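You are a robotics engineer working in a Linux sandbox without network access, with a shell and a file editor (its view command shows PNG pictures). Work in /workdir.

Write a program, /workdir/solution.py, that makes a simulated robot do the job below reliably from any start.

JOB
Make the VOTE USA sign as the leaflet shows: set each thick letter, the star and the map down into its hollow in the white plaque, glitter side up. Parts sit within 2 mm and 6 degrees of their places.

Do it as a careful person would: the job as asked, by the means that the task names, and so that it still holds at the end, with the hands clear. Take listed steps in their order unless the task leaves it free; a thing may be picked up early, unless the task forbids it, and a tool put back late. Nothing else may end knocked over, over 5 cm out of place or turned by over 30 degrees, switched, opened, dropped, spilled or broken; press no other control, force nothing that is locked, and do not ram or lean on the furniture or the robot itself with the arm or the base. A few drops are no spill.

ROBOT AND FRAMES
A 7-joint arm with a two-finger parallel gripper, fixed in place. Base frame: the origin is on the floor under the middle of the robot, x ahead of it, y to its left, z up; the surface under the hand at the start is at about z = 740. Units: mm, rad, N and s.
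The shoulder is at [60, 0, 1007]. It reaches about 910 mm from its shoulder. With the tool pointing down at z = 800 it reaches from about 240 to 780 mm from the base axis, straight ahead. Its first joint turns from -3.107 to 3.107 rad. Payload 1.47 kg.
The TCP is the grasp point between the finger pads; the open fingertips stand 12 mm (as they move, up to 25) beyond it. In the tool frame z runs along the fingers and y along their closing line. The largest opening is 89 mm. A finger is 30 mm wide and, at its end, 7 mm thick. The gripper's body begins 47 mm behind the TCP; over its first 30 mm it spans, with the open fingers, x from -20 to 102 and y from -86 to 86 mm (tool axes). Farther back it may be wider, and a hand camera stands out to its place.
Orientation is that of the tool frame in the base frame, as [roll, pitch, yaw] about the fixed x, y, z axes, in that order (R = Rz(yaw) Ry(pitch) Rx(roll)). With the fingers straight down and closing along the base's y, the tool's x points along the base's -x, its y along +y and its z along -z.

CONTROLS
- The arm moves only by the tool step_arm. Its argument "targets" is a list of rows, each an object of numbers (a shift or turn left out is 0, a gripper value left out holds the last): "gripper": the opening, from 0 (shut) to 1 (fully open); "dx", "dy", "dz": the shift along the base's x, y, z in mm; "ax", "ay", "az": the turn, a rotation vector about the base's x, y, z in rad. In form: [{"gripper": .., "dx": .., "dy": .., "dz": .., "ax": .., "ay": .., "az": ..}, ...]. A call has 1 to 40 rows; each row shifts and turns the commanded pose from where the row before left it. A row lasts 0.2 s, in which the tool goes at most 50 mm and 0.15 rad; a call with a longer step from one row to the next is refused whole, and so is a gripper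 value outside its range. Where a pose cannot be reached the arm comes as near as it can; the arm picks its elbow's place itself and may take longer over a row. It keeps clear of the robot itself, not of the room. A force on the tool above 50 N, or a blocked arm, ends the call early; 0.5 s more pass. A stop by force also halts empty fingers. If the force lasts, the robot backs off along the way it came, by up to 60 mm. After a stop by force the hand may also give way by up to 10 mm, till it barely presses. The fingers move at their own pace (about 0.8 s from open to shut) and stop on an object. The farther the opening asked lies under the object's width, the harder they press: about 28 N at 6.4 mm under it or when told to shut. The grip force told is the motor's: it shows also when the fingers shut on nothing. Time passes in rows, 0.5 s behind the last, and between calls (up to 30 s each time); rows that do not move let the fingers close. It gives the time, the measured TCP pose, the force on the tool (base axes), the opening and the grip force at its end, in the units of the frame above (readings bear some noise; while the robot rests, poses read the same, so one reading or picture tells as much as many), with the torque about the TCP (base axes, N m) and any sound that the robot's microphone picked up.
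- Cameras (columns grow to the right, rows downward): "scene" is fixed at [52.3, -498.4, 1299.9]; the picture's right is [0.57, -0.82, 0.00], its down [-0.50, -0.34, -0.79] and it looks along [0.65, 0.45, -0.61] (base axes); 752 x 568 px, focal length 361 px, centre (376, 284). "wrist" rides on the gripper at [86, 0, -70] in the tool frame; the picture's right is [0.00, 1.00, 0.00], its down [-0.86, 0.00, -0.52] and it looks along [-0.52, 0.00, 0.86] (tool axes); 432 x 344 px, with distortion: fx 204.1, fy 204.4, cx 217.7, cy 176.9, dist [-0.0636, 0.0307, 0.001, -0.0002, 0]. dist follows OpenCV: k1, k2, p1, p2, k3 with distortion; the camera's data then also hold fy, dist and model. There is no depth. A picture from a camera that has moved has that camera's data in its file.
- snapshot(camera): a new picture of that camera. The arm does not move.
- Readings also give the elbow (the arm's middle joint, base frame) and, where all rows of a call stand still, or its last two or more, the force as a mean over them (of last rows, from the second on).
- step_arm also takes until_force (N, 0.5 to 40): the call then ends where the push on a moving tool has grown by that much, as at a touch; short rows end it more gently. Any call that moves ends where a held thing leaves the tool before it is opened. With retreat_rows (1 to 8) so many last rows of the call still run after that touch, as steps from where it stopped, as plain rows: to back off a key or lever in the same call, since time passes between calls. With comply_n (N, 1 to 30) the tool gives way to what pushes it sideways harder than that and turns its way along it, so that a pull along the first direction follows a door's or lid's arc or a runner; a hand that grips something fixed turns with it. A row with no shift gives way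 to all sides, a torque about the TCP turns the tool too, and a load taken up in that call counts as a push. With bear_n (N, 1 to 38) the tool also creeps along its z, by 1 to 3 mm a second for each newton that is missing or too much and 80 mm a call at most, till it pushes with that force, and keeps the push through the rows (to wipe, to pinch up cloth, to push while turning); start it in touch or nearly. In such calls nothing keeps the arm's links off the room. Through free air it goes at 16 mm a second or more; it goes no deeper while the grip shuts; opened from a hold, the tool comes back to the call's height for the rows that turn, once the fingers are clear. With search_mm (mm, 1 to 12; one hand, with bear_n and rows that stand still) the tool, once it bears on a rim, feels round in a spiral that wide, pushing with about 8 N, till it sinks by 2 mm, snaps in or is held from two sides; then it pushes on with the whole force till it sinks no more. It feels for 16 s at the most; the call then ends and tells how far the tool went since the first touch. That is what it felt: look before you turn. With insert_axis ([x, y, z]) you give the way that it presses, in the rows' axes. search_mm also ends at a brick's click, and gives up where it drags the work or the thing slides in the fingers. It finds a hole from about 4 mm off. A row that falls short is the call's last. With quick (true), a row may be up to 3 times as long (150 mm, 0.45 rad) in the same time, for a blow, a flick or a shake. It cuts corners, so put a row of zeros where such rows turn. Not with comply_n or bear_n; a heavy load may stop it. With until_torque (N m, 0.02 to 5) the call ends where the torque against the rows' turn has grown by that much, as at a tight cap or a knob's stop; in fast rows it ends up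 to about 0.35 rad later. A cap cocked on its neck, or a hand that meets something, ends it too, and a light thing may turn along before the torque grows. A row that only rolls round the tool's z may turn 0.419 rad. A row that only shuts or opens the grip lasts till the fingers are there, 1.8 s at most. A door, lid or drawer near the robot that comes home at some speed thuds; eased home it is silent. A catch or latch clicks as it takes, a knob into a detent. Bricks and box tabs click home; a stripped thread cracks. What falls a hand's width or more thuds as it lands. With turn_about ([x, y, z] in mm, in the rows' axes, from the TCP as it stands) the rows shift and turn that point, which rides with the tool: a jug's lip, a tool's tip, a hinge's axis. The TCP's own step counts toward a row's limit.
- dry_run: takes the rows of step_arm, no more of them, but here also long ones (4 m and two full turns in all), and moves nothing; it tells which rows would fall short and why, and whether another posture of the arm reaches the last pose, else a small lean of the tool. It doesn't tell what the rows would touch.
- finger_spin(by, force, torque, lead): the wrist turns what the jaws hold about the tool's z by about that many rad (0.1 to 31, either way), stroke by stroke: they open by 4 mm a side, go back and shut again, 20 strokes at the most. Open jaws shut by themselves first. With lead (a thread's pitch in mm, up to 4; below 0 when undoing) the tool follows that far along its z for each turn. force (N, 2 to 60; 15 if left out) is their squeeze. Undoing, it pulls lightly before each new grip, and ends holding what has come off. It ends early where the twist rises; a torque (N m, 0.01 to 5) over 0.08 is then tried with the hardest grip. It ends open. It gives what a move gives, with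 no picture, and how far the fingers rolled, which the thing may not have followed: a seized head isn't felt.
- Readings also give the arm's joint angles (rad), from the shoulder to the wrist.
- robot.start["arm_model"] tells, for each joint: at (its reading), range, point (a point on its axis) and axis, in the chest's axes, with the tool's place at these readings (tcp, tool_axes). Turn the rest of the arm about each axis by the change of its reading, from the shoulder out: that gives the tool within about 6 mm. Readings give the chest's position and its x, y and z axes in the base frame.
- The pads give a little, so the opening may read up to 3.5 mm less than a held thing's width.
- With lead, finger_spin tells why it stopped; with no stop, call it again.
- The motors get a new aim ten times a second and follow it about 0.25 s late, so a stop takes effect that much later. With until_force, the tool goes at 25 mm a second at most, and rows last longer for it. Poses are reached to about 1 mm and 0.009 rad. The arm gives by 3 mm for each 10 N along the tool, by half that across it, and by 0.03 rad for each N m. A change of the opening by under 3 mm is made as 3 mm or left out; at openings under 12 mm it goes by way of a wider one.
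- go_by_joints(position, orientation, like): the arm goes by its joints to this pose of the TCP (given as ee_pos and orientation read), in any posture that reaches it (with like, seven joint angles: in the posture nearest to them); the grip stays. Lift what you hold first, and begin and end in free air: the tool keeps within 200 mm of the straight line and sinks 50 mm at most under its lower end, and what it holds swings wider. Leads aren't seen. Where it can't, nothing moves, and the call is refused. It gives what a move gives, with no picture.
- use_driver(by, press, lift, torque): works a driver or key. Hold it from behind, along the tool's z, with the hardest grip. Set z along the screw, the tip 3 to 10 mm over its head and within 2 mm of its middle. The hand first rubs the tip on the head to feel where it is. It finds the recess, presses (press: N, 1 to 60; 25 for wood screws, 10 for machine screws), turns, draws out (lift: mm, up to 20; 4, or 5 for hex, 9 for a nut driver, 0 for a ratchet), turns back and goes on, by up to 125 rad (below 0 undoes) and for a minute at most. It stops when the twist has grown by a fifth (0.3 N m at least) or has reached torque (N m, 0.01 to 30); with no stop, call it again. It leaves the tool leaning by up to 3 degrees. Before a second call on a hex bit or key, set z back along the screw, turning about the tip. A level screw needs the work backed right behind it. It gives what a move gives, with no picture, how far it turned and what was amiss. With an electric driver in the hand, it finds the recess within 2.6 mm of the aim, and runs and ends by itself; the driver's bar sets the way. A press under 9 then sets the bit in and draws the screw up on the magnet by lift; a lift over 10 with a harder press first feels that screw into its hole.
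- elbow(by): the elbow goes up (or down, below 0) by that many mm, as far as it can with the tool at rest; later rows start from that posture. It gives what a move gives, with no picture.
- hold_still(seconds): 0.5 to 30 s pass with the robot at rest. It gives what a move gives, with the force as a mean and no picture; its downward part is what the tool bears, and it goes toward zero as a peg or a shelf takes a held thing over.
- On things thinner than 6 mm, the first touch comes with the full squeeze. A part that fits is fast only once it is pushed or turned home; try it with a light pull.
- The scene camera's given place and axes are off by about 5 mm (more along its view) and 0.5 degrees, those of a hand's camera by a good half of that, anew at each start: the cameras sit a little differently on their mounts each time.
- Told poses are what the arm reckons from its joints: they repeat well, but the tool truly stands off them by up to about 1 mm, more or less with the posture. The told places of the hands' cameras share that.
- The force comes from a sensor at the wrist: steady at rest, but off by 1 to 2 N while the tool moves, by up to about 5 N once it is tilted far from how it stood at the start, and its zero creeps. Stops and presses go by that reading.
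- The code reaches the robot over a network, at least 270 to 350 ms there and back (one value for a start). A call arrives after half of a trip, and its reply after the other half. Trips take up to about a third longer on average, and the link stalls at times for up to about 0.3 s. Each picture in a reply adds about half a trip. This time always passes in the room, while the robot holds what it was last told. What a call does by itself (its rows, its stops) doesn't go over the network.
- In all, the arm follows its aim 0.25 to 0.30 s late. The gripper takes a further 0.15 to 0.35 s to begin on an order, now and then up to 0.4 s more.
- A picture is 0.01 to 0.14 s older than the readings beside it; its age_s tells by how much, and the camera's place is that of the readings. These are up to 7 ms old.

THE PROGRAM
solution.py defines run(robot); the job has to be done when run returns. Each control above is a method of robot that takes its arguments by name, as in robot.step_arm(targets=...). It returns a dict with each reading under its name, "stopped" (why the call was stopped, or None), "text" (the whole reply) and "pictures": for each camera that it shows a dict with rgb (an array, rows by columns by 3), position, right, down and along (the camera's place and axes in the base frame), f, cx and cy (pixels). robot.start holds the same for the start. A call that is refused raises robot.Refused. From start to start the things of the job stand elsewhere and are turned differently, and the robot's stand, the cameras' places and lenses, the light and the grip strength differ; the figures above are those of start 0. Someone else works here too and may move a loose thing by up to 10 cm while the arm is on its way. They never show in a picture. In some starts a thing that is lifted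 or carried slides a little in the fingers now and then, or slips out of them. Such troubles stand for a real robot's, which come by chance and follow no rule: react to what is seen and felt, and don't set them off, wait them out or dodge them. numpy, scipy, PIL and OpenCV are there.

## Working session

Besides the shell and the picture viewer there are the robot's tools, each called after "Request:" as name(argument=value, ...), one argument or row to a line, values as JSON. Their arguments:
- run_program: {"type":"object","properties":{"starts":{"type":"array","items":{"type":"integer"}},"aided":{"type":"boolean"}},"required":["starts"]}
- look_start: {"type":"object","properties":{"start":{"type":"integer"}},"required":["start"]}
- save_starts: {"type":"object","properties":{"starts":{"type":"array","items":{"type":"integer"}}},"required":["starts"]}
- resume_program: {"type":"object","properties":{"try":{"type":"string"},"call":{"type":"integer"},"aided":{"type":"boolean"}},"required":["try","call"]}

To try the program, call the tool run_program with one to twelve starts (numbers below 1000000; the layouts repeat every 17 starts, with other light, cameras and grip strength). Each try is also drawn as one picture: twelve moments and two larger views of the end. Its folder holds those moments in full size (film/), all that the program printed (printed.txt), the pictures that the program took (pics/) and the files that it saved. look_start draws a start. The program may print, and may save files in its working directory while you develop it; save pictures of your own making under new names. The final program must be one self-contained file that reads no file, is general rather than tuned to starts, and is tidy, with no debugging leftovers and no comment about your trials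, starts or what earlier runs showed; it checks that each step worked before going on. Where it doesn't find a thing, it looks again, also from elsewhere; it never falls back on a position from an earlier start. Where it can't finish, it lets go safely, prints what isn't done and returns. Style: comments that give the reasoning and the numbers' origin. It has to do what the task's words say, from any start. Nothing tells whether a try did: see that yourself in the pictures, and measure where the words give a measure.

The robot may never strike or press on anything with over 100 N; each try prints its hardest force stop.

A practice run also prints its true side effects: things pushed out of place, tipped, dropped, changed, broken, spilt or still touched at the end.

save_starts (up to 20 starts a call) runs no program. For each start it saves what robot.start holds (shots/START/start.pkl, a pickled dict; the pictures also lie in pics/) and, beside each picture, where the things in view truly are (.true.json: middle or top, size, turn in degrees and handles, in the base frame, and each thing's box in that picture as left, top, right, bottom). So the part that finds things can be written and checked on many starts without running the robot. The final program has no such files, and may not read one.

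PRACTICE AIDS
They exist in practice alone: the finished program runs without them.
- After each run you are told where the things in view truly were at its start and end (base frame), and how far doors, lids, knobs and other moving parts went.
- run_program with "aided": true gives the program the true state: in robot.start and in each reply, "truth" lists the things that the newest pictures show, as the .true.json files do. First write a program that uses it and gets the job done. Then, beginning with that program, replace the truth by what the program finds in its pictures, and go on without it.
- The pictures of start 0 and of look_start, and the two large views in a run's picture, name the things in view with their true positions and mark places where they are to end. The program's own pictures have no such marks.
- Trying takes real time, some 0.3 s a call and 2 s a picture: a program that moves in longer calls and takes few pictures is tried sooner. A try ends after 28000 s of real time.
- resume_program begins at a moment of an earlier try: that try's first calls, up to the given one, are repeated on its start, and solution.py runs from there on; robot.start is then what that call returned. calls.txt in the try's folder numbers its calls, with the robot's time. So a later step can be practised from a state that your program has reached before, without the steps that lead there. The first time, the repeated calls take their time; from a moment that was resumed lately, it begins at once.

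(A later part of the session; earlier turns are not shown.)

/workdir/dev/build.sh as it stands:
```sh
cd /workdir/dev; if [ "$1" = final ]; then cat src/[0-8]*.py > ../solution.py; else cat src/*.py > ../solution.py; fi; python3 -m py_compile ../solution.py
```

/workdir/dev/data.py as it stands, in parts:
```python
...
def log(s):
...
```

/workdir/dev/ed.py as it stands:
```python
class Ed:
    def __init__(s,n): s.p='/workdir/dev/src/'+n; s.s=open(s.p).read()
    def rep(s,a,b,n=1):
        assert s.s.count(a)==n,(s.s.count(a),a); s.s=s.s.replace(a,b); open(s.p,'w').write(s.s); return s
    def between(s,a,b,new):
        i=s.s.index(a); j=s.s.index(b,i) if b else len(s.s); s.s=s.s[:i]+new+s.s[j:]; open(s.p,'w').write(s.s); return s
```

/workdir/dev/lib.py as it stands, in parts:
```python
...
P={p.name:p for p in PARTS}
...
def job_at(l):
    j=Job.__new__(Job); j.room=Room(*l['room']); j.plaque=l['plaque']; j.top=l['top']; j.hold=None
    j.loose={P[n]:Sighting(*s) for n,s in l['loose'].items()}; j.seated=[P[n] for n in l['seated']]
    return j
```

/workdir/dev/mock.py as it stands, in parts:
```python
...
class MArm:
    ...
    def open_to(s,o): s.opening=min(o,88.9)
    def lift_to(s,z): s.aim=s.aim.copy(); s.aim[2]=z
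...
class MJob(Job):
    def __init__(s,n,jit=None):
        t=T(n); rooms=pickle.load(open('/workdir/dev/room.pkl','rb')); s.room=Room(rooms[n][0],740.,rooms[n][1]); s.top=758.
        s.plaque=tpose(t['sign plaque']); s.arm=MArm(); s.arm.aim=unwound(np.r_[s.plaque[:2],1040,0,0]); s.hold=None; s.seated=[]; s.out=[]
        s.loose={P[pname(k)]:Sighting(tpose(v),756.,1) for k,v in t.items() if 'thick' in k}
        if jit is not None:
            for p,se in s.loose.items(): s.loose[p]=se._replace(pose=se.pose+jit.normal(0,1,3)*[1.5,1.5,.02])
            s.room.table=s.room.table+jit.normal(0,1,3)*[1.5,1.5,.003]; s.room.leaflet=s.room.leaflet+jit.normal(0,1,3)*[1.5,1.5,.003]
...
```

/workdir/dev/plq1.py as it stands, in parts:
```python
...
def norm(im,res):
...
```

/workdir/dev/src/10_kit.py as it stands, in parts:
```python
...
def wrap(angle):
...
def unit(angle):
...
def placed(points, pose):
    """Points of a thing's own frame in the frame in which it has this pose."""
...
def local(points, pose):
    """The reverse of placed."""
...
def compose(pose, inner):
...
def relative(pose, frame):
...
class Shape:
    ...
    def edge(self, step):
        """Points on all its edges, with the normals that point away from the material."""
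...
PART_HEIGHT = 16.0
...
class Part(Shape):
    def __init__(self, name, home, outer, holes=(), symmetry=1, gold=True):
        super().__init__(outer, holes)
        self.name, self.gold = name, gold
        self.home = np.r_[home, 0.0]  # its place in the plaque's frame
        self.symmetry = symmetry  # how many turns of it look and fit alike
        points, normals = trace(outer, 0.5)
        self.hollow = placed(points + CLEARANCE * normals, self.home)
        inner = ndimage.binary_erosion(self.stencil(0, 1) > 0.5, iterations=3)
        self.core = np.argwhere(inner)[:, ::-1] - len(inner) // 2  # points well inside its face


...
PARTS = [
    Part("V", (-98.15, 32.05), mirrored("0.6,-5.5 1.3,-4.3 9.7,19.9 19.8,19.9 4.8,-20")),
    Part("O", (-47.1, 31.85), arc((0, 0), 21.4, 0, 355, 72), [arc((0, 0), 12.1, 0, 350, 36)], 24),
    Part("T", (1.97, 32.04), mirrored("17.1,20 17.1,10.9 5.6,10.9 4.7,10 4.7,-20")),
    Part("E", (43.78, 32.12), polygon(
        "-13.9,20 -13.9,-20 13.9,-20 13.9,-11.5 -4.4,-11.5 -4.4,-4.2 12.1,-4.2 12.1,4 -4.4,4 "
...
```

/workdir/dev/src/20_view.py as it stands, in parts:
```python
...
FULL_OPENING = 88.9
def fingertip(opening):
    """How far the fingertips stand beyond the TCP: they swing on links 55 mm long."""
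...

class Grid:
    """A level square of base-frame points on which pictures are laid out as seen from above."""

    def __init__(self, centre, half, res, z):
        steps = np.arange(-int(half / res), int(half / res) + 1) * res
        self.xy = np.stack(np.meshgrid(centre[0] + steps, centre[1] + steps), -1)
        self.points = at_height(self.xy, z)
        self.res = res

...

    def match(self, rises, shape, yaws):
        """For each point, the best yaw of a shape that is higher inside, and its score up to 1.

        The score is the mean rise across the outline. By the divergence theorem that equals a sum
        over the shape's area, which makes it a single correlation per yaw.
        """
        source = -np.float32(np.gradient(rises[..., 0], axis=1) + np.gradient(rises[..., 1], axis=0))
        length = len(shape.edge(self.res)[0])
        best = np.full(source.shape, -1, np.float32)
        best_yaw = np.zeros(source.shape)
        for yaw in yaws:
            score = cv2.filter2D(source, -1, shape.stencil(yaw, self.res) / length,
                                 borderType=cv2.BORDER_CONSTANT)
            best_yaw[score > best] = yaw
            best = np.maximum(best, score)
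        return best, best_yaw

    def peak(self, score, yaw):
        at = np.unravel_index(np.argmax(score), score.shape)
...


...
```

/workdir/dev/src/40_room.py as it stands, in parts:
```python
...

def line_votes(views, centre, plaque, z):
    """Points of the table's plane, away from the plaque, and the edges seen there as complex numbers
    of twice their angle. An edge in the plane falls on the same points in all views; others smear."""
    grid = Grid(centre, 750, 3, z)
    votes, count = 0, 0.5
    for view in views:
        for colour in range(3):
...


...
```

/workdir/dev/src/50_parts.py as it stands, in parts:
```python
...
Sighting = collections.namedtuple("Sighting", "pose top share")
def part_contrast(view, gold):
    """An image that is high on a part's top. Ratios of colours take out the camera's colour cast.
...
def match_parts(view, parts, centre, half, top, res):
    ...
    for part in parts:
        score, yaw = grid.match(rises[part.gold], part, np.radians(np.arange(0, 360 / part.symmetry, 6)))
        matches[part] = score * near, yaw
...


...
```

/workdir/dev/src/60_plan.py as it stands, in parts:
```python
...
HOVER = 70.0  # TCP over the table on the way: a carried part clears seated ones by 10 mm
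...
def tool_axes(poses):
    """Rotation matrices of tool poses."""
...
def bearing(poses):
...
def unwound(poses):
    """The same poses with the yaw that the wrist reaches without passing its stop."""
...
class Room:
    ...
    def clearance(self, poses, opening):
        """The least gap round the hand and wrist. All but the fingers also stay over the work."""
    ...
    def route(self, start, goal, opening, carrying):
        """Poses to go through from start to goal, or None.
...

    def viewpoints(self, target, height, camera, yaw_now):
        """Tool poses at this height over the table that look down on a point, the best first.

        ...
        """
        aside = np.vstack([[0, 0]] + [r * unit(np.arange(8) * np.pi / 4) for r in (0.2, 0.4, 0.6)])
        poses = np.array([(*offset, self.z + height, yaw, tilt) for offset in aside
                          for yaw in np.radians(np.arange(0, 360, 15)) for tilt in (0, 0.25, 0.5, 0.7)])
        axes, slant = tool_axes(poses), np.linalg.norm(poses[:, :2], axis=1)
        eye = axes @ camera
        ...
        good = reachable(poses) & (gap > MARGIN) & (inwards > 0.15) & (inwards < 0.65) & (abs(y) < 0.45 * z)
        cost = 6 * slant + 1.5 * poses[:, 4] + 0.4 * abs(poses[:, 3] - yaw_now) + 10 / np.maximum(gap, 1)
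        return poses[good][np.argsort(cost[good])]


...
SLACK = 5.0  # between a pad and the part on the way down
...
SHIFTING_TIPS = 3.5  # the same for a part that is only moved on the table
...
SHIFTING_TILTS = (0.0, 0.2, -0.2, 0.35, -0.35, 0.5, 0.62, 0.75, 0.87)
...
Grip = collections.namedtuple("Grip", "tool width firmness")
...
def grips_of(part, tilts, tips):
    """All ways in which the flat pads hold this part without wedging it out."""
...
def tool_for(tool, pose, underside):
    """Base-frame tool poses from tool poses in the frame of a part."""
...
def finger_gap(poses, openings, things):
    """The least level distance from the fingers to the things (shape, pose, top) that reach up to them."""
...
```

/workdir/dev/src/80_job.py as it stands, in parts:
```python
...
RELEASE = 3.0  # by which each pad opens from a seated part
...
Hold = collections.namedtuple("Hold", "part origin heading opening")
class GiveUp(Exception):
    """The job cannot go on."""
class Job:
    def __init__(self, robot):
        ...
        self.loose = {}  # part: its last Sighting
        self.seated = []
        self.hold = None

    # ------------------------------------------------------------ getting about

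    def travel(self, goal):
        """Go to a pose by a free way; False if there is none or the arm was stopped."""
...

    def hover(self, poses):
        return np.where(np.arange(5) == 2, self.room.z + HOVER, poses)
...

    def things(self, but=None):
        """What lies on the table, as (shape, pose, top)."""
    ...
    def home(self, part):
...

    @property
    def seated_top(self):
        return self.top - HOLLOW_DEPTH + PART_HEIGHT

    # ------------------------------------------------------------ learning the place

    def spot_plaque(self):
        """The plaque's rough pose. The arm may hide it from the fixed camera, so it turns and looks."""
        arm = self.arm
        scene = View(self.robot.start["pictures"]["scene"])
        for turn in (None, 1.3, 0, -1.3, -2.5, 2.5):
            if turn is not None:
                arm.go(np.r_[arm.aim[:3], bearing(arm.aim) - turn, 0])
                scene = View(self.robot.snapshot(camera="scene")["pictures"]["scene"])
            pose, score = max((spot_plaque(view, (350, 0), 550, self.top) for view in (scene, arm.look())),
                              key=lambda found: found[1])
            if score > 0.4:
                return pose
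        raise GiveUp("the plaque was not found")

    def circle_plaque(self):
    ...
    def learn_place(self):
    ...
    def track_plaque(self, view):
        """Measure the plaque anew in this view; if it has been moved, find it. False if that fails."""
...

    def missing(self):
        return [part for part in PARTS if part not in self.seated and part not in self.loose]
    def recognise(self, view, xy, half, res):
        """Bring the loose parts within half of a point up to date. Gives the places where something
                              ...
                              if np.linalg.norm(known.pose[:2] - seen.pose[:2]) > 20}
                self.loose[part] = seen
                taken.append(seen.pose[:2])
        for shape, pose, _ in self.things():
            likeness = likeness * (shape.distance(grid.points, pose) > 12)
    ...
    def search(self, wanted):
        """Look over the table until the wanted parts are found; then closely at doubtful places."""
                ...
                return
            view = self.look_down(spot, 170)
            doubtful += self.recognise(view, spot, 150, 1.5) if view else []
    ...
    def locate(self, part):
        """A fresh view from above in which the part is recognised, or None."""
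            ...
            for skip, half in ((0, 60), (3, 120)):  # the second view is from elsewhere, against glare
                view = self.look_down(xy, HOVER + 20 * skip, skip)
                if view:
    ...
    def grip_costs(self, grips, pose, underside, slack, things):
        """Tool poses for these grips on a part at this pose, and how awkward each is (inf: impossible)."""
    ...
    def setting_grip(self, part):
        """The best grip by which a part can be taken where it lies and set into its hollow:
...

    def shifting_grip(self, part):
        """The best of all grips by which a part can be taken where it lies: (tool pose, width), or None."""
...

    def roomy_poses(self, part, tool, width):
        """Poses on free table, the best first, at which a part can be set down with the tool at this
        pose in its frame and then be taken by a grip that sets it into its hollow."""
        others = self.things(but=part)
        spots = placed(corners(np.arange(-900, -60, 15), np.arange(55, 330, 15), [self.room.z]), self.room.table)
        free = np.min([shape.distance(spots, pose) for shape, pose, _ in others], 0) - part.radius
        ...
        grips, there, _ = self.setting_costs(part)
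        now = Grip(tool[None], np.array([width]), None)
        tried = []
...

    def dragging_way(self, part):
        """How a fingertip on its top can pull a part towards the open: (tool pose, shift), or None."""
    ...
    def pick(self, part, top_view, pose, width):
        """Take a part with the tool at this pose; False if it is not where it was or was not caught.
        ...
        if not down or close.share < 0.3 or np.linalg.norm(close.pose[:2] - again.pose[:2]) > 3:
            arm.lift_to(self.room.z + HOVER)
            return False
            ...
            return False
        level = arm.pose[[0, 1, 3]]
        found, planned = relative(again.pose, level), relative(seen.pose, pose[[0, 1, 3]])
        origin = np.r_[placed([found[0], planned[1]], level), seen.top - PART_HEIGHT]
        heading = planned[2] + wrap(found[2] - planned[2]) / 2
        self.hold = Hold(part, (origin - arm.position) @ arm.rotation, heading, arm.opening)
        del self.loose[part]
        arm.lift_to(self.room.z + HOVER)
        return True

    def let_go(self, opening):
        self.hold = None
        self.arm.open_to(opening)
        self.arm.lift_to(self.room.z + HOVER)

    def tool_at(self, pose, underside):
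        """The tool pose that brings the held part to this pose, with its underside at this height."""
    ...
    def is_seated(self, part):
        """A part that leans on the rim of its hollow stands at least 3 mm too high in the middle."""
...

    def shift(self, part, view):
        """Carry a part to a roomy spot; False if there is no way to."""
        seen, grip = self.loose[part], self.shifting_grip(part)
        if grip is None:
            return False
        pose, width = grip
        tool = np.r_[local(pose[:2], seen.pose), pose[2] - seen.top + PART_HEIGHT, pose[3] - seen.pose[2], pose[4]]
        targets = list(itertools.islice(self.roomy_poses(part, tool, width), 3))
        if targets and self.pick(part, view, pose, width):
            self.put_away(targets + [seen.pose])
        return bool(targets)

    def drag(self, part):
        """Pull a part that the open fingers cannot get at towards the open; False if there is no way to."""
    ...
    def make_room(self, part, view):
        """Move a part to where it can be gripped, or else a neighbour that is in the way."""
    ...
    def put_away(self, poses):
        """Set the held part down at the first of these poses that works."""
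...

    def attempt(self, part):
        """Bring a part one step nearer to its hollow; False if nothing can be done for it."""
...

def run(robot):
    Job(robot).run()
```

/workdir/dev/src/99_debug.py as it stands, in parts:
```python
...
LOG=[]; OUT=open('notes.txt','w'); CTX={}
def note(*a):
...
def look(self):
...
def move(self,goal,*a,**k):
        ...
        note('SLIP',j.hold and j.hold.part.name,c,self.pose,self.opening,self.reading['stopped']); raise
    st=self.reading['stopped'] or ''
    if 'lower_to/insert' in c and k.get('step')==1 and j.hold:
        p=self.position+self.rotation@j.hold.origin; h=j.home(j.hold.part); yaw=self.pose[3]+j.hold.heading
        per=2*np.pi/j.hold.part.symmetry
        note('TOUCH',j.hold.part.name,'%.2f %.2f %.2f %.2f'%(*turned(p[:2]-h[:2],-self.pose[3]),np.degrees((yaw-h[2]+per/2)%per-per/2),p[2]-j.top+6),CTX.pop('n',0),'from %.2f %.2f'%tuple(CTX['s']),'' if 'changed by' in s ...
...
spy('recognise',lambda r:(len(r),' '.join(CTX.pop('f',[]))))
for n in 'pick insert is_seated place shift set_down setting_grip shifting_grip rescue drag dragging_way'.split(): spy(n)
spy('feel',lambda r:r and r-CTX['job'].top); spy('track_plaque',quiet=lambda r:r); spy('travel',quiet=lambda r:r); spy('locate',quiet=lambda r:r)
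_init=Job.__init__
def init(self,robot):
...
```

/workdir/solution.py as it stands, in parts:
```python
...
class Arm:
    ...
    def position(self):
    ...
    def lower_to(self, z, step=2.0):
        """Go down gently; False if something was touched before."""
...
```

View /workdir/dev/a.png

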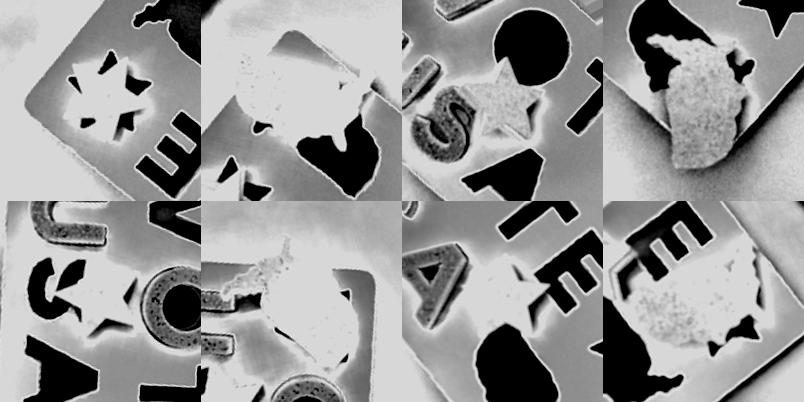

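```bash
cd /workdir/dev; python3 - <<'E'
from ed import Ed
e=Ed('20_view.py')
e.between('    def match(self','    def peak','''    def lines(self, views, floor):
        """The edges in the grid's plane, whichever side is lighter, as complex numbers of twice
        their angle. Such an edge falls on the same points in all views; others smear."""
        total, count = 0, 0.5
        for view, colour in itertools.product(views, range(3)):
            rises, seen = self.rises(view, np.log(view.rgb[..., colour] + 20), floor)
            total, count = total + (rises @ [1, 1j]) ** 2, count + seen
        return total / count

    def match(self, rises, shape, yaws):
        """For each point, the best score up to 1 of a shape that is higher inside, and its yaw.

        The score is the mean rise across the outline. By the divergence theorem that equals a sum
        over the shape's area, which makes it a single correlation per yaw.
        """
        source = -np.gradient(rises[..., 0], axis=1) - np.gradient(rises[..., 1], axis=0)
        length = len(shape.edge(self.res)[0])
        return best_yaws(yaws, lambda yaw: correlate(source, shape.stencil(yaw, self.res) / length))

    def match_lines(self, lines, shape, yaws):
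        """The same for a shape that is lighter or darker than what is round it, and plain inside."""
        def score(yaw):
            stencil = shape.stencil(yaw, self.res)
            slope = np.gradient(stencil, axis=1) + 1j * np.gradient(stencil, axis=0)
            outline = slope ** 2 / (abs(slope) + 1e-6) / abs(slope).sum()
            inside = cv2.erode(stencil, np.ones((3, 3)))
            return (correlate(lines.real, outline.real) + correlate(lines.imag, outline.imag)
                    - 0.5 * correlate(abs(lines), inside / inside.sum()))

        return best_yaws(yaws, score)

''')
e.rep('''class Grid:''','''def correlate(image, kernel):
    return cv2.filter2D(np.float32(image), -1, np.float32(kernel), borderType=cv2.BORDER_CONSTANT)


def best_yaws(yaws, scores_at):
    best, best_yaw = -np.inf, 0.0
    for yaw in yaws:
        scores = scores_at(yaw)
        best, best_yaw = np.maximum(best, scores), np.where(scores > best, yaw, best_yaw)
    return best, best_yaw


class Grid:''')
e=Ed('40_room.py')
e.between('def line_votes','    keep =','''def line_votes(views, centre, plaque, z):
    """Points of the table's plane, away from the plaque, that lie on edges, with their Grid.lines."""
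    grid = Grid(centre, 750, 3, z)
    votes = grid.lines(views, 0.08)
''')
e=Ed('10_kit.py')
e.rep('''        self.symmetry = symmetry  # how many turns of it look and fit alike
''','''        self.symmetry = symmetry  # how many turns of it look and fit alike
        self.yaws = np.radians(np.arange(0, 360 / symmetry, 6))  # at which it is looked for
''')
e=Ed('50_parts.py')
e.rep("np.radians(np.arange(0, 360 / part.symmetry, 6))","part.yaws")
e.s+='''

def spot_fallen(views, part, centre, z):
    """Sightings, the likeliest first, of a part that has fallen on something; z is the table's.

    Its top is then between 9 mm (leaning) and 28 mm (on seated letters) higher than on the table.
    The pale parts are darker than the plaque but lighter than its hollows, so only lines count.
    """
    found = []
    for top in z + PART_HEIGHT + np.arange(9, 29, 4.5):
        grid = Grid(centre, 150, 1.5, top)
        if part.gold:
            rises, seen = zip(*(grid.rises(view, part_contrast(view, True), 0.1) for view in views))
            rises = np.sum(rises, 0) / (np.sum(seen, 0)[..., None] + 0.3)
            score, yaw = grid.match(rises, part, part.yaws)
        else:
            score, yaw = grid.match_lines(2 * grid.lines(views, 0.15), part, part.yaws)
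        for _ in range(3):
            pose, best = grid.peak(score, yaw)
            found.append(Sighting(pose, top, best))
            score[np.linalg.norm(grid.xy - pose[:2], axis=-1) < 12] = 0
    found.sort(key=lambda seen: -seen.share)
    return [seen for k, seen in enumerate(found) if seen.share > 0.3
            and all(np.linalg.norm(seen.pose[:2] - better.pose[:2]) > 8 for better in found[:k])]
'''
open(e.p,'w').write(e.s)
e=Ed('80_job.py')
e.rep('''        self.seated = []
        self.hold = None
''','''        self.seated = []
        self.lost = {}  # part: near where it slipped out or leans
        self.hold = None
''')
e.between('    def hover(self','    def things','''    @property
    def level(self):
        """The height of travel; it clears a lost part that has fallen on top of others."""
        return self.room.z + HOVER + (22 if self.lost else 0)

    def hover(self, poses):
        return np.where(np.arange(5) == 2, self.level, poses)

    def look_down(self, xy, higher=0, skip=0):
        """A view from as straight above a point as the room allows, or None."""
        target = np.r_[xy[:2], self.room.z + PART_HEIGHT]
        poses = self.room.viewpoints(target, self.level + higher, self.arm.camera, self.arm.aim[3])
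        for pose in poses[skip::10][:4]:
            if self.travel(pose):
                if self.arm.opening < FULL_OPENING - 3:
                    self.arm.open_to(FULL_OPENING)
                return self.arm.look()
        return None

''')
e.s=e.s.replace("lift_to(self.room.z + HOVER)","lift_to(self.level)")
e.rep("self.look_down(spot, 170)","self.look_down(spot, 100)")
e.rep("self.look_down(xy, HOVER + 20 * skip, skip)","self.look_down(xy, 20 * skip, skip)")
e.rep('''    def missing(self):''','''    def review_plaque(self):
        """Measure the plaque anew from high enough to see it whole, even if it has been moved."""
        for skip in (0, 4, 8):
            view = self.look_down(self.plaque, 150, skip)
            if view and self.track_plaque(view):
                return
        raise GiveUp("the plaque was not found again")

    def missing(self):''')
e.rep('''                self.loose[part] = seen
                taken''','''                self.loose[part] = seen
                self.lost.pop(part, None)
                taken''')
e.between('    def shifting_grip','    def roomy_poses','''    def shifting_grip(self, part, seen, tips=SHIFTING_TIPS, slack=SLACK):
        """The best of all grips by which a part can be taken where it is seen: (tool pose, width), or None."""
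        grips = grips_of(part, SHIFTING_TILTS, tips)
        poses, cost = self.grip_costs(grips, seen.pose, seen.top - PART_HEIGHT, slack, self.things(but=part))
        cost += 4 * abs(grips.tool[:, 4]) - 0.4 * grips.firmness + 0.02 * grips.width
        k = np.argmin(cost)
        return (poses[k], grips.width[k]) if np.isfinite(cost[k]) else None

''')
e.rep('''    def roomy_poses(self, part, tool, width):
        """Poses on free table, the best first, at which a part can be set down with the tool at this
        pose in its frame and then be taken by a grip that sets it into its hollow."""
        others = self.things(but=part)
''','''    def roomy_poses(self, part, seen, tool, width):
        """Poses on free table, the best first, to which a part that is gripped with the tool at this
        pose can be carried, and where it can then be taken by a grip that sets it into its hollow."""
        others = self.things(but=part)
''')
e.between('        now = Grip(tool[None]','    def dragging_way','''        inner = np.r_[local(tool[:2], seen.pose), tool[2] - seen.top + PART_HEIGHT, tool[3] - seen.pose[2], tool[4]]
        now = Grip(inner[None], np.array([width]), None)
        tried = []
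        for spot in spots[np.argsort(cost)][np.sort(cost) < 20]:
            if any(np.linalg.norm(spot - other) < 40 for other in tried):
                continue
            tried.append(spot)
            poses = [np.r_[spot[:2], yaw] for yaw in np.radians(np.arange(0, 360, 20))]
            costs = [self.grip_costs(now, pose, self.room.z, SLACK, others)[1][0]
                     + np.min(there + self.grip_costs(grips, pose, self.room.z, SLACK + 3, others)[1], initial=np.inf)
                     + 0.2 * abs(wrap(pose[2] + inner[3] - bearing(spot))) for pose in poses]
            for k in np.argsort(costs)[:min(np.isfinite(costs).sum(), 3)]:
                if self.room.route(self.hover(tool), self.hover(tool_for(inner, poses[k], 0)), width, True):
                    yield poses[k]
                    break

''')
e.between('        level = arm.pose[[0, 1, 3]]','    def let_go','''        level = arm.pose[[0, 1, 3]]
        found, planned = relative(again.pose, level), relative(seen.pose, pose[[0, 1, 3]])
        held = compose(level, [found[0], planned[1], planned[2] + wrap(found[2] - planned[2]) / 2])
        del self.loose[part]
        self.lift(part, seen._replace(pose=held))
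        return True

    def lift(self, part, seen):
        arm = self.arm
        origin = np.r_[seen.pose[:2], seen.top - PART_HEIGHT] - arm.position
        self.hold = Hold(part, origin @ arm.rotation, seen.pose[2] - arm.pose[3], arm.opening)
        arm.lift_to(self.level)

''')
e.between('    def shift(self','    def drag(self','''    def shift(self, part, view):
        """Carry a part to a roomy spot; False if there is no way to."""
        seen = self.loose[part]
        grip = self.shifting_grip(part, seen)
        if grip is None or next(self.roomy_poses(part, seen, *grip), None) is None:
            return False
        if self.pick(part, view, *grip):
            self.put_away(itertools.chain(self.roomy_poses(part, seen, *grip), [seen.pose]))
        return True

''')
e.between('    def attempt(self','def run(robot)','''    # ------------------------------------------------------------ mishaps

    def after_slip(self):
        """Note where the held part got lost. If it still hangs in the fingers, set it down first."""
        arm = self.arm
        self.lost[self.hold.part] = arm.position[:2]
        arm.open_to(0)
        if arm.opening > 4:
            arm.lower_to(self.room.z + fingertip(0))
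        self.let_go(arm.opening + 1.5 + 2 * RELEASE)

    def retrieve(self, part, seen):
        """Take a fallen part off what it lies on and set it on the table; False if it was not caught.

        It may lean, so the fingers open wide and go down by touch, as deep as its neighbours allow.
        """
        arm = self.arm
        grips = (self.shifting_grip(part, seen, tips, slack)
                 for tips, slack in itertools.product((3.5, 7.5, 11.5), (2 * SLACK, SLACK)))
        grip = next(filter(None, grips), None)
        if grip is None:
            return False
        pose, width = grip
        opening = width + 2 * SLACK
        if finger_gap(pose[None], np.array([opening + 2 * SLACK]), self.things())[0] > 2:
            opening += 2 * SLACK
        arm.open_to(opening)
        if not self.travel(self.hover(pose)):
            return False
        arm.lower_to(pose[2])
        arm.lift_to(arm.position[2] + 1)
        arm.grip()
        if abs(arm.opening - width) > 10:
            self.let_go(opening)
            return False
        self.lift(part, seen)
        self.put_away(self.roomy_poses(part, seen, pose, width))
        del self.lost[part]
        return True

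    def rescue(self, part):
        """Find a lost part and see that it lies on the table; False if it is not found."""
        xy = self.lost[part]
        self.arm.lift_to(self.level)
        self.review_plaque()
        if np.linalg.norm(xy - self.home(part)[:2]) < 15 and self.is_seated(part):  # it fell into place
            self.seated.append(part)
            del self.lost[part]
            return True
        for centre in (xy, xy, *placed([[0, 0], [-90, 0], [90, 0]], self.plaque)):
            views = []
            for aside in 45 * unit(np.random.uniform(0, 2 * np.pi) + np.arange(4) * np.pi / 2):
                view = self.look_down(centre + aside, 30)
                if view:
                    views.append(view)
                    self.recognise(view, centre, 130, 1.5)
                if part not in self.lost:
                    return True
            for seen in spot_fallen(views, part, centre, self.room.z)[:3] if views else []:
                if self.retrieve(part, seen):
                    return True
            self.search([part])
            if part not in self.lost:
                return True
        return False

    # ------------------------------------------------------------ the work

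    def attempt(self, part):
        """Bring a part one step nearer to its hollow; False if nothing can be done for it."""
        view = self.locate(part)
        if view is None:
            return False
        grip, seen = self.setting_grip(part), self.loose[part]
        if grip is None:
            return self.make_room(part, view)
        pose, width, twist = grip
        if self.pick(part, view, pose, width):
            if not self.insert(twist):
                self.put_away(itertools.chain([seen.pose], self.roomy_poses(part, seen, pose, width)))
                self.review_plaque()
            elif not self.is_seated(part):
                self.seated.remove(part)
                self.lost[part] = self.home(part)[:2]
        return True

    def place(self, part):
        for _ in range(15):
            try:
                if not (self.rescue(next(iter(self.lost))) if self.lost else self.attempt(part)):
                    return False
            except Slipped:
                self.after_slip()
            if part in self.seated:
                return True
        return False

    def run(self):
        self.learn_place()
        self.search(PARTS)
        for part in PARTS:
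            self.place(part)


''')
e=Ed('60_plan.py')
e.rep('''    def viewpoints(self, target, height, camera, yaw_now):
        """Tool poses at this height over the table that''','''    def viewpoints(self, target, height, camera, yaw_now):
        """Tool poses at this height that''').rep("(*offset, self.z + height, yaw, tilt)","(*offset, height, yaw, tilt)")
e=Ed('99_debug.py')
e.rep("rescue drag dragging_way","rescue retrieve drag dragging_way")
e.rep("    st=self.reading['stopped'] or ''\n","    st=self.reading['stopped'] or ''\n    if 'leant' in self.reading['text']: note('STOP LEANT',c,self.pose,self.reading['joint angles'],[x for x in self.reading['text'].split('\\n') if 'leant' in x])\n")
e.rep("_init=Job.__init__","""_sf=spot_fallen
def spot_fallen(views,part,centre,z):
    r=_sf(views,part,centre,z); t=[t for l in LOG[-len(views):] for t in l['truth'] or [] if 'thick' in t['name'] and (' %s letter'%part.name.lower() in t['name'] or part.name in t['name'])]
    LOG[-1]['fallen']=(part.name,len(views),centre)
    note('FALLEN',part.name,t and (t[0]['centre'],t[0]['yaw'],t[0]['tilt']),*['(%.0f %.0f %.0f y%.0f s%.2f)'%(*s.pose[:2],s.top-8,np.degrees(s.pose[2]),s.share) for s in r[:3]]); return r
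spot_fallen=spot_fallen
_init=Job.__init__""")
E
cat > droptest.py <<'E'

_insert=Job.insert; DROPPED=set(); RNG=[]
def insert(self,twist):
    part=self.hold.part; arm=self.arm
    if part in DROPPED: return _insert(self,twist)
    if not RNG: RNG.append(np.random.default_rng(int(abs(self.plaque[0])*1000)))
    rng=RNG[0]; DROPPED.add(part); kind=rng.uniform()
    goal=self.hover(self.tool_at(self.home(part)+[0,0,twist],752))
    if kind<.2:
        self.travel(goal+np.r_[rng.normal(0,2,2),0,0,0]); arm.lift_to(arm.aim[2]-18)
    else:
        xy=placed(rng.uniform(-1,1,2)*[135,72],self.plaque) if kind<.85 or not self.loose else list(self.loose.values())[0].pose[:2]+rng.normal(0,15,2)
        self.travel(unwound(np.r_[xy,goal[2:]]))
    note('DROP',part.name,'%.2f'%kind,local(arm.position[:2],self.plaque))
    arm.open_to(arm.opening+20); arm.lift_to(self.level+10)
    if kind>=.2: self.travel(arm.aim+np.r_[rng.uniform(-35,35,2),0,0,0])
    raise Slipped
Job.insert=insert
E
cat > sum.sh <<'E'
cd /workdir/runs; for r in $1; do echo "== $r"; grep -E 'TOUCH|STOP|SLIP|DROP|FALLEN|Error|GiveUp|insert False|is_seated .* False|place .* False|shift |drag |END|pick .* False|travel False|locate|track_plaque|set_down False|rescue|retrieve' $r/notes.txt | grep -v '#' | grep -vE 'STOP lower_to/(drag|retrieve).*changed by' | cut -c1-150 | awk '{ if ($2=="TOUCH") {if ($3!=last) printf "%s:",$3; last=$3; printf "%.0f ",$7} else if ($2=="STOP"||$2=="SLIP"||$2=="END"||$2=="FALLEN"||$2~/Error|GiveUp/||$1~/Error|GiveUp/) {printf "\n   %s\n   ",$0; last=""} else {printf "[%s %s %s] ",$2,$3,$4; last=""} }' | grep -v '^ *$' | head -${2:-40}; done
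E
cd ..; sh dev/build.sh; cat dev/droptest.py >> solution.py; cd dev; sed -i 's/s.hold=None; s.seated=\[\]; s.out=\[\]/s.hold=None; s.seated=[]; s.out=[]; s.lost={}/; s/        if jit is not None:/        if n==3: s.loose[P["star"]]=Sighting(np.array([788,315,-2.9]),756.,1)\n        if jit is not None:/' mock.py; sed -i 's/j.hold=None$/j.hold=None; j.lost={}/' lib.py; timeout 500 python3 mock.py
```

```text
0 V O T(0.2) E U(0.2) S A star map 1s
1 V O DRAGT(t0.8,[ 26. -31.],c10) T(0.9) >-450,70 T E U S A star(0.2) map 1s
2 V(0.3) >-389,145 V O T E U S A star map 1s
3 V(-0.2) >-164,55 V O T E U S A NOVIEW DRAGstar(t0.5,[ -0. -80.],c8) star(-0.2) map 1s
4 V(-0.2) >-420,55 V O T E U S A star(-0.2) map 1s
5 V O T E(-0.2) U S A star map 1s
6 V O T E U S(0.5) >-405,145 S A star(0.2) map 1s
7 V >-495,70 V O T E U(0.2) S A star map 1s
8 V O T E U S A star map 1s
9 V(-0.3) >-465,54 V O T(0.5) >-480,55 T E U S A star map 1s
10 V O T E U S DRAGA(t0.5,[ 27. -75.],c7) A(0.2) star map 1s
11 V O T E(0.3) >-210,160 E U S A star(0.2) map 1s
12 V O T E U S A star map 1s
13 V O T E U S A(0.8) >-435,70 A star(-0.2) map 1s
14 V O T E(-0.2) U S(0.2) A star map 1s
15 V(0.2) >-465,54 V O T E U S A star map(0.5) >-420,54 map 1s
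16 V O T E(-0.3) >-285,54 E U S A star map 1s
```

```bash
cd /workdir/dev; python3 - <<'E'
from ed import Ed
e=Ed('60_plan.py')
e.between('        aside = np.vstack([[0, 0]]','        axes, slant','''        aside = np.vstack([[0, 0]] + [r * unit(np.arange(12) * np.pi / 6) for r in (0.2, 0.4, 0.6, 0.8)])
        poses = np.array([(*offset, z, yaw, tilt) for offset in aside for z in (height, height + 60)
                          for yaw in np.radians(np.arange(0, 360, 15)) for tilt in (0, 0.25, 0.5, 0.7)])
''')
e.rep('''        cost = 6 * slant + 1.5 * poses[:, 4] + 0.4 * abs(poses[:, 3] - yaw_now) + 10 / np.maximum(gap, 1)
''','''        cost = (6 * slant + 1.5 * poses[:, 4] + 0.4 * abs(poses[:, 3] - yaw_now) + 10 / np.maximum(gap, 1)
                + 0.04 * (poses[:, 2] - height))
''')
e.rep("Tool poses at this height that","Tool poses at this height, or higher, that")
E
cat > t22.py <<'E'
from mock import *
for n,name in ((3,'star'),(1,'T'),(10,'A'),(13,'A'),(9,'T')):
    j=MJob(n); p=j.loose[P[name]].pose; t=time.time()
    v=j.room.viewpoints(np.r_[p[:2],756],810,j.arm.camera,0.5)
    eye=v[:,:3]+tool_axes(v)@j.arm.camera
    print(n,len(v),'%.2fs'%(time.time()-t),local(p[:2],j.room.table)); print(np.c_[v,np.linalg.norm(eye[:,:2]-p[:2],axis=1)/(eye[:,2]-756),j.room.clearance(v,89)][:3])
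E
python3 t22.py
```

```text
3 13 0.05s [-46.99 378.35]
[[695.66 302.31 870.     0.52   0.25   0.2   13.51]
 [706.15 288.64 870.     0.79   0.25   0.2   13.63]
 [665.04 294.04 870.     0.52   0.5    0.4   37.17]]
1 38 0.05s [-96.76 397.52]
[[826.7  134.23 810.     0.79   0.5    0.2   10.08]
 [841.08 148.15 810.     0.79   0.7    0.2   10.44]
 [796.77 123.37 810.     1.05   0.5    0.4   23.98]]
10 40 0.05s [-110.84  407.2 ]
[[731.64 239.54 810.     0.79   0.25   0.2   10.88]
 [718.3  247.24 810.     1.31   0.25   0.2   12.7 ]
 [734.36 250.03 810.     0.79   0.5    0.2   10.53]]
13 32 0.05s [-101.45  415.4 ]
[[799.7  187.23 810.     0.79   0.5    0.2   14.82]
 [796.91 192.04 810.     1.05   0.5    0.2   10.13]
 [777.37 168.77 810.     0.52   0.5    0.4   14.84]]
9 197 0.05s [-56.95 295.39]
[[802.24 105.92 810.     0.26   0.25   0.    33.84]
 [799.99 123.   810.     0.     0.25   0.    27.37]
 [825.52 112.15 810.     0.26   0.5    0.    27.53]]
```

```bash
cd /workdir; sh dev/build.sh; cat dev/droptest.py >> solution.py
```

```text
(no output)
```

Request:
run_program(
  starts=[37,42,48],
  aided=true,
)

```text
start 37: the program ran to its end; ended at 1713 s after 1016 calls; force stops 0; side effects: none; picture: runs/020_start37/film.png
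truly, at the start (base frame, mm): sign plaque middle [327.0, 485.0, 749.0], turned -49.0 degrees; thick v letter middle [679.0, 193.0, 748.0], turned -15.0 degrees; thick o letter middle [506.0, 266.0, 748.0], turned -40.0 degrees; thick t letter middle [260.0, 381.0, 748.0], turned -168.0 degrees; thick e letter middle [552.0, 123.0, 748.0], turned 128.0 degrees; thick u letter middle [549.0, 326.0, 748.0], turned 12.0 degrees; thick s letter middle [459.0, 350.0, 748.0], turned 9.0 degrees; thick a letter middle [416.0, 256.0, 748.0], turned 3.0 degrees; thick red star middle [788.0, 315.0, 748.0], turned -167.0 degrees; thick glitter map inlay middle [572.0, 214.0, 748.0], turned -53.0 degrees; thumb nut middle [70.0, 623.0, 746.0], turned -45.0 degrees; thumb nut middle [15.0, 650.0, 746.0], turned -45.0 degrees
truly, at the end (base frame, mm): sign plaque middle [327.0, 485.0, 749.0], turned -49.0 degrees; thick v letter middle [287.0, 580.0, 760.0], turned -49.0 degrees; thick o letter middle [320.0, 541.0, 760.0], turned 46.0 degrees; thick t letter middle [352.0, 504.0, 760.0], turned -49.0 degrees; thick e letter middle [380.0, 472.0, 760.0], turned -49.0 degrees; thick u letter middle [240.0, 537.0, 760.0], turned -50.0 degrees; thick s letter middle [268.0, 504.0, 760.0], turned -50.0 degrees; thick a letter middle [300.0, 467.0, 760.0], turned -50.0 degrees; thick red star middle [788.0, 315.0, 748.0], turned -167.0 degrees; thick glitter map inlay middle [352.0, 406.0, 760.0], turned -50.0 degrees; sign leaflet middle [604.0, 518.0, 873.0], turned -47.0 degrees; thumb nut middle [70.0, 623.0, 746.0], turned -45.0 degrees; clamp frame middle [117.0, 739.0, 757.0], turned -43.0 degrees; frame rest middle [117.0, 739.0, 746.0], turned -45.0 degrees; thumb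 nut middle [15.0, 650.0, 746.0], turned -45.0 degrees

start 42: the program ran to its end; ended at 1612 s after 942 calls; force stops 0; side effects: none; picture: runs/020_start42/film.png
truly, at the start (base frame, mm): sign plaque middle [302.0, 364.0, 749.0], turned 141.0 degrees; thick v letter middle [649.0, 25.0, 748.0], turned 74.0 degrees; thick o letter middle [515.0, 171.0, 748.0], turned -22.0 degrees; thick t letter middle [722.0, 91.0, 748.0], turned 131.0 degrees; thick e letter middle [580.0, -37.0, 748.0], turned -41.0 degrees; thick u letter middle [653.0, 157.0, 748.0], turned 20.0 degrees; thick s letter middle [481.0, 29.0, 748.0], turned -109.0 degrees; thick a letter middle [272.0, 184.0, 748.0], turned -163.0 degrees; thick red star middle [402.0, 189.0, 748.0], turned 82.0 degrees; thick glitter map inlay middle [568.0, 72.0, 748.0], turned -138.0 degrees; sign leaflet middle [551.0, 411.0, 873.0], turned -45.0 degrees; clamp frame middle [152.0, 562.0, 757.0], turned -43.0 degrees; frame rest middle [152.0, 562.0, 746.0], turned -45.0 degrees
truly, at the end (base frame, mm): sign plaque middle [302.0, 364.0, 749.0], turned 141.0 degrees; thick v letter middle [358.0, 277.0, 760.0], turned 141.0 degrees; thick o letter middle [318.0, 310.0, 760.0], turned 146.0 degrees; thick t letter middle [280.0, 340.0, 760.0], turned 140.0 degrees; thick e letter middle [247.0, 366.0, 760.0], turned 141.0 degrees; thick u letter middle [396.0, 329.0, 760.0], turned 142.0 degrees; thick s letter middle [363.0, 356.0, 760.0], turned 141.0 degrees; thick a letter middle [325.0, 387.0, 760.0], turned 141.0 degrees; thick red star middle [210.0, 399.0, 760.0], turned -147.0 degrees; thick glitter map inlay middle [263.0, 437.0, 760.0], turned 141.0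 degrees; thumb nut middle [105.0, 446.0, 746.0], turned -45.0 degrees; clamp frame middle [152.0, 562.0, 757.0], turned -43.0 degrees; frame rest middle [152.0, 562.0, 746.0], turned -45.0 degrees; thumb nut middle [50.0, 473.0, 746.0], turned -45.0 degrees; sign leaflet middle [551.0, 411.0, 873.0], turned -45.0 degrees; mold box leaflet middle [156.0, 828.0, 873.0], turned -45.0 degrees

start 48: the program ran to its end; ended at 1876 s after 1081 calls; force stops 0; side effects: none; picture: runs/020_start48/film.png
truly, at the start (base frame, mm): sign plaque middle [421.0, -9.0, 749.0], turned -93.0 degrees; thick v letter middle [337.0, -350.0, 748.0], turned -55.0 degrees; thick o letter middle [361.0, -227.0, 748.0], turned -86.0 degrees; thick t letter middle [446.0, -281.0, 748.0], turned 133.0 degrees; thick e letter middle [577.0, -365.0, 748.0], turned 154.0 degrees; thick u letter middle [453.0, -185.0, 748.0], turned 122.0 degrees; thick s letter middle [322.0, -426.0, 748.0], turned -28.0 degrees; thick a letter middle [294.0, -192.0, 748.0], turned -107.0 degrees; thick red star middle [489.0, -383.0, 748.0], turned -45.0 degrees; thick glitter map inlay middle [290.0, -88.0, 748.0], turned 11.0 degrees
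truly, at the end (base frame, mm): sign plaque middle [421.0, -9.0, 749.0], turned -93.0 degrees; thick v letter middle [459.0, 87.0, 760.0], turned -93.0 degrees; thick o letter middle [455.0, 36.0, 760.0], turned 20.0 degrees; thick t letter middle [525.0, -75.0, 748.0], turned -58.0 degrees; thick e letter middle [451.0, -54.0, 760.0], turned -93.0 degrees; thick u letter middle [395.0, 88.0, 760.0], turned -93.0 degrees; thick s letter middle [392.0, 46.0, 760.0], turned 87.0 degrees; thick a letter middle [389.0, -4.0, 760.0], turned -93.0 degrees; thick red star middle [448.0, -106.0, 760.0], turned -93.0 degrees; thick glitter map inlay middle [385.0, -83.0, 760.0], turned -93.0 degrees; sign leaflet middle [644.0, -103.0, 873.0], turned -92.0 degrees; thumb nut middle [340.0, 291.0, 746.0], turned -90.0 degrees; clamp frame middle [455.0, 340.0, 757.0], turned -88.0 degrees; frame rest middle [455.0, 340.0, 746.0], turned -90.0 degrees
```

```bash
cd /workdir; sh dev/sum.sh '020_*'
```

```text
== 020_start37
[shift V True] [DROP V 0.52] 
     233 FALLEN V ([320.0, 536.0, 765.0], -52.0, 12) (318 537 762 y306 s0.81) (348 541 757 y66 s0.56) (317 562 757 y126 s0.54)
   [retrieve V True] [rescue V True] V:0 [DROP O 0.37] 
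     368 FALLEN O ([374.0, 428.0, 766.0], -60.0, 0) (373 428 762 y6 s0.89) (386 478 757 y6 s0.31) (268 492 762 y6 s0.31)
   [retrieve O True] [rescue O True] O:0 [DROP T 0.77] 
     519 FALLEN T ([352.0, 452.0, 766.0], -47.0, 0) (351 452 762 y312 s0.77) (304 545 757 y6 s0.51) (327 554 757 y42 s0.51)
   [retrieve T True] [rescue T True] T:0 [DROP E 0.31] 
     672 FALLEN E ([395.0, 443.0, 766.0], -52.0, 0) (394 442 762 y306 s0.80) (382 433 762 y306 s0.59) (406 454 766 y312 s0.57)
   [retrieve E True] [rescue E True] E:5 0 [DROP U 0.13] [rescue U True] [DROP S 0.38] 
     903 FALLEN S ([266.0, 564.0, 776.0], 130.0, 0) (265 563 771 y132 s0.84) (242 539 762 y132 s0.46) (320 541 757 y156 s0.44)
   [retrieve S True] [rescue S True] S:5 0 [travel False ] [DROP A 0.93] [rescue A True] A:0 [shift star False] [drag star False] [place star False] [DROP map 0.59] 
    1147 FALLEN map ([383.0, 410.0, 766.0], -51.0, 0) (381 409 762 y312 s0.61) (354 406 757 y312 s0.54) (536 457 775 y306 s0.34)
   [retrieve map True] [rescue map True] map:6 6 6 5 6 6 6 5 6 6 6 6 6 [insert False ] map:6 6 6 6 6 6 6 6 6 6 6 6 6 [insert False ] map:5 5 5 4 6 5 5 5 6 5 6 5 5 [insert False ] map:6 4 [insert False ] map:6 0 
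    1713 END VOTEUSAmap 758.33 cpu 68.59
== 020_start42
[DROP V 0.14] [is_seated V False] 
     200 FALLEN V ([355.0, 279.0, 766.0], 140.0, 0) (356 279 766 y138 s0.80) (278 186 757 y18 s0.65) (285 309 757 y30 s0.50)
   [retrieve V True] [rescue V True] V:5 5 1 [DROP O 0.73] 
     363 FALLEN O ([326.0, 303.0, 766.0], -168.0, 0) (326 303 761 y6 s0.90) (398 312 757 y0 s0.33) (357 343 757 y6 s0.33)
   [retrieve O True] [rescue O True] O:5 -0 [DROP T 0.73] 
     519 FALLEN T ([326.0, 411.0, 766.0], 140.0, 0) (326 411 766 y138 s0.81) (257 347 757 y138 s0.53) (342 405 761 y54 s0.51)
   [retrieve T True] [rescue T True] T:0 [DROP E 0.98] [travel False ] 
     675 FALLEN E ([643.0, 147.0, 764.0], 130.0, 0) (643 147 761 y132 s0.84) (632 136 761 y132 s0.51) (655 158 757 y138 s0.49)
   [retrieve E True] [rescue E True] E:6 0 [DROP U 0.44] 
     832 FALLEN U ([270.0, 323.0, 776.0], 141.0, 0) (269 322 775 y138 s0.86) (319 312 761 y144 s0.63) (328 283 761 y306 s0.52)
   [retrieve U True] [rescue U True] U:6 6 6 0 [DROP S 0.37] 
     991 FALLEN S ([188.0, 405.0, 766.0], 140.0, 0) (188 404 766 y138 s0.88) (248 365 757 y150 s0.57) (317 310 761 y6 s0.52)
   [retrieve S True] [rescue S True] S:6 6 6 0 [DROP A 0.21] 
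    1159 FALLEN A ([273.0, 399.0, 769.0], 126.0, 20) (274 402 761 y120 s0.66) (282 330 757 y210 s0.45) (313 287 757 y78 s0.45)
   [retrieve A True] [rescue A True] A:6 6 6 1 [DROP star 0.43] 
    1311 FALLEN star ([294.0, 406.0, 766.0], -90.0, 0) (214 402 757 y66 s0.83) (292 406 761 y54 s0.70)
   [retrieve star False] [retrieve star True] [rescue star True] star:0 [DROP map 0.73] 
    1489 FALLEN map ([292.0, 426.0, 770.0], 144.0, 14) (292 425 761 y144 s0.62) (265 436 757 y138 s0.54) (172 517 757 y228 s0.34)
   [retrieve map True] [rescue map True] map:6 6 6 6 7 -0 
    1612 END VOTEUSAstarmap 757.83 cpu 74.48
== 020_start48
[DROP V 0.39] 
     170 FALLEN V ([410.0, 26.0, 766.0], -90.0, 0) (411 27 761 y270 s0.82) (474 8 757 y156 s0.51) (472 -31 757 y24 s0.49)
   [retrieve V True] [rescue V True] V:6 -0 [DROP O 0.80] 
     321 FALLEN O ([373.0, 39.0, 766.0], -150.0, 0) (374 39 761 y6 s0.89) (464 93 761 y0 s0.39) (403 99 757 y6 s0.35)
   [retrieve O True] [rescue O True] O:6 6 5 6 6 6 5 6 6 6 5 6 4 [insert False ] O:5 5 6 5 6 6 4 6 6 7 5 6 4 [insert False ] O:6 5 5 5 5 6 4 [insert False ] O:5 0 [DROP T 0.49] 
     866 FALLEN T ([525.0, -75.0, 748.0], -58.0, 180) (464 -38 757 y270 s0.53) (446 -170 757 y300 s0.51) (458 -188 757 y306 s0.50)
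   [retrieve T False] [retrieve T True] [rescue T True] [locate T None] [place T False] [DROP E 0.35] 
    1093 FALLEN E ([362.0, -118.0, 766.0], -93.0, 0) (362 -117 766 y270 s0.84) (346 -117 761 y270 s0.52) (377 -119 766 y264 s0.49)
   [retrieve E True] [rescue E True] E:6 6 1 [DROP U 0.34] 
    1238 FALLEN U ([464.0, 57.0, 776.0], -88.0, 0) (465 57 775 y270 s0.85) (407 76 757 y90 s0.58) (456 34 761 y264 s0.53)
   [retrieve U True] [rescue U True] U:0 [DROP S 0.19] [is_seated S False] 
    1399 FALLEN S ([394.0, 42.0, 766.0], -93.0, 0) (395 42 761 y90 s0.85) (453 -57 757 y96 s0.55) (380 44 761 y96 s0.47)
   [retrieve S True] [rescue S True] S:-0 [DROP A 0.43] 
    1545 FALLEN A ([382.0, 15.0, 771.0], -96.0, 27) (382 13 770 y270 s0.67) (463 86 761 y90 s0.48) (474 50 757 y312 s0.45)
   [retrieve A True] [rescue A True] A:6 0 [DROP star 0.47] 
    1696 FALLEN star ([397.0, -60.0, 766.0], 131.0, 0) (446 -104 757 y48 s0.90) (399 -59 766 y60 s0.69)
   [retrieve star False] [retrieve star True] [rescue star True] star:0 [DROP map 0.01] [rescue map True] 
    1876 END VOEUSAstarmap 757.73 cpu 100.29
```

```bash
cd /workdir/runs; grep -E 'star' 020_start37/notes.txt | grep -E 'drag|shift|setting' | cut -c1-200; awk '$1>=1040 && $1<=1075' 020_start37/notes.txt | cut -c1-150 | head -20; awk '$1>=350 && $1<=470' 020_start48/notes.txt | cut -c1-150 | head -40; cat ../dev/t16.py
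```

```text
 1092    setting_grip star None
 1092    shifting_grip star None
 1092    shift star False
 1092    dragging_way star None
 1092    drag star False
 1044 #100 pick/attempt/place [416.1  259.7  811.1    0.29   0.  ]
 1044    fit pick A [-1.75  1.03  0.15] -2.06 0.86
 1050 #101 pick/attempt/place [414.5  259.7  772.4    0.29   0.01]
 1050    fit pick A [-0.16  0.36  0.1 ] -2.06 0.92
 1054    pick A True
 1059 #102 insert/insert/attempt [301.4  465.5  810.9   -0.86   0.  ]
 1063 #103 insert/insert/attempt [301.5  465.9  794.    -0.86   0.01]
 1072 TOUCH A -0.39 0.22 -0.17 0.40 7 from -0.08 -0.04 
 1075    insert True
  361    set_down True
  361    retrieve O True
  361    rescue O True
  365 #42 look_down/locate/attempt [ 348.7  -166.    809.9    -1.04    0.25]
  365    recognise (1, 'O0.93 T0.35 E0.25 U0.36 S0.44 A0.41 star0.24 map0.32')
  365    setting_grip O (array([ 381.7 , -221.66,  770.81,    0.52,    0.  ]), np.float64(42.799109228606454), np.float64(5.759586531581287))
  375 #43 pick/attempt/place [ 382.5  -221.7   810.1     0.52   -0.  ]
  375    fit pick O [ -0.7    0.26 -30.08] -2.04 0.87
  380 #44 pick/attempt/place [ 381.9  -221.7   771.1     0.52   -0.  ]
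  380    fit pick O [ -0.11  -0.48 -30.08] -2.04 0.91
  384    pick O True
  391 #45 insert/insert/attempt [457.6   37.4  810.3   -1.62  -0.  ]
  395 #46 insert/insert/attempt [457.8   36.3  791.7   -1.62  -0.  ]
  402 TOUCH O -0.57 0.40 0.30 5.80 5 from 0.06 -0.17 
  415 TOUCH O 0.57 0.38 0.30 5.50 8 from 0.78 0.19 
  419 TOUCH O 0.11 -0.45 0.30 5.40 1 from -0.51 -0.08 
  431 TOUCH O 0.76 1.24 0.18 6.00 7 from 0.29 0.61 
  436 TOUCH O -0.86 -0.35 0.18 5.60 1 from -0.55 -0.54 
  440 TOUCH O -0.14 1.29 0.18 6.00 1 from -0.22 0.78 
  444 TOUCH O -0.06 -0.21 0.29 5.10 1 from 0.25 -0.49 
  446 #47 insert/insert/attempt [456.3   35.3  790.6   -1.62  -0.01]
  450 TOUCH O 1.02 1.12 0.20 5.60 2 from 1.18 0.57 
  464 TOUCH O -1.92 -1.10 -0.10 5.71 8 from -0.83 -0.84 
  470 TOUCH O -0.27 0.89 -0.08 6.20 3 from -0.08 1.10 
from lib import *
import re
def picks(run):
    L=runlog(run); txt=open(f'/workdir/runs/{run}/notes.txt').read().split('\n'); out=[]; cur=None; last=None
    for line in txt:
        m=re.search(r'#(\d+) (\S+)',line)
        if m:
            i=int(m[1])
            if m[2].startswith('look_down'): last=i
            if m[2].startswith('pick/attempt') and (cur is None or cur['done'] or cur['top']!=last): cur=dict(top=last,hover=i,touch=[],done=False,run=run); out.append(cur)
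        if 'TOUCH' in line and cur: w=line.split(); cur['name']=w[2]; cur['touch'].append([float(x) for x in w[3:7]])
        if re.search(r' insert (True|False)',line) and cur: cur['done']=True; cur['ok']='True' in line
    return L,[c for c in out if c['touch'] and c.get('ok')]
def lev(l): return np.r_[l['r']['ee_pos'][:2],np.arctan2(hand_of(l['r'])[1][0,1],-hand_of(l['r'])[1][1,1])]
if __name__=='__main__':
  for run in sorted(d.split('/')[-1] for d in glob.glob('/workdir/runs/'+sys.argv[1])):
    L,C=picks(run)
    for c in C:
        p=P[c['name']]; lt,lh,lc=L[c['top']],L[c['hover']],L[c['hover']+1]; pose,top,_=lh['loose'][p.name]
        vt,vh,vc=V_(lt),V_(lh),V_(lc); f=lev(lc)
        a=fit_part([vt],p,pose,top); b=fit_part([vt,vh],p,pose,top,.3); cc=fit_part([vc],p,b.pose,top); h=fit_part([vh],p,b.pose,top); d=fit_part([vh,vc],p,b.pose,top,1); e=fit_part([vt,vh,vc],p,b.pose,top,1)
        x0=relative(b.pose,f)[0]; slant=np.linalg.norm(vt.position[:2]-pose[:2])/(vt.position[2]-top)
        print(run[-2:],p.name[:2].ljust(2),'n%2d'%len(c['touch']),'in %5.2f %5.2f'%tuple(c['touch'][-1][:2]),'| sl %.1f tv %.2f tg %5.2f dyaw %4.1f r%3.0f|'%(slant,np.arcsin(hand_of(lt['r'])[1][2,0]),np.arcsin(hand_of(lc['r'])[1][2,0]),wrap(lev(lt)[2]-f[2]),np.linalg.norm(pose[:2]-SHOULDER[:2])),*['%5.2f'%(x0-relative(s.pose,f)[0]) for s in (a,h,cc,d,e)],'z %5.2f %5.2f'%(b.top-top,e.top-top))
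```

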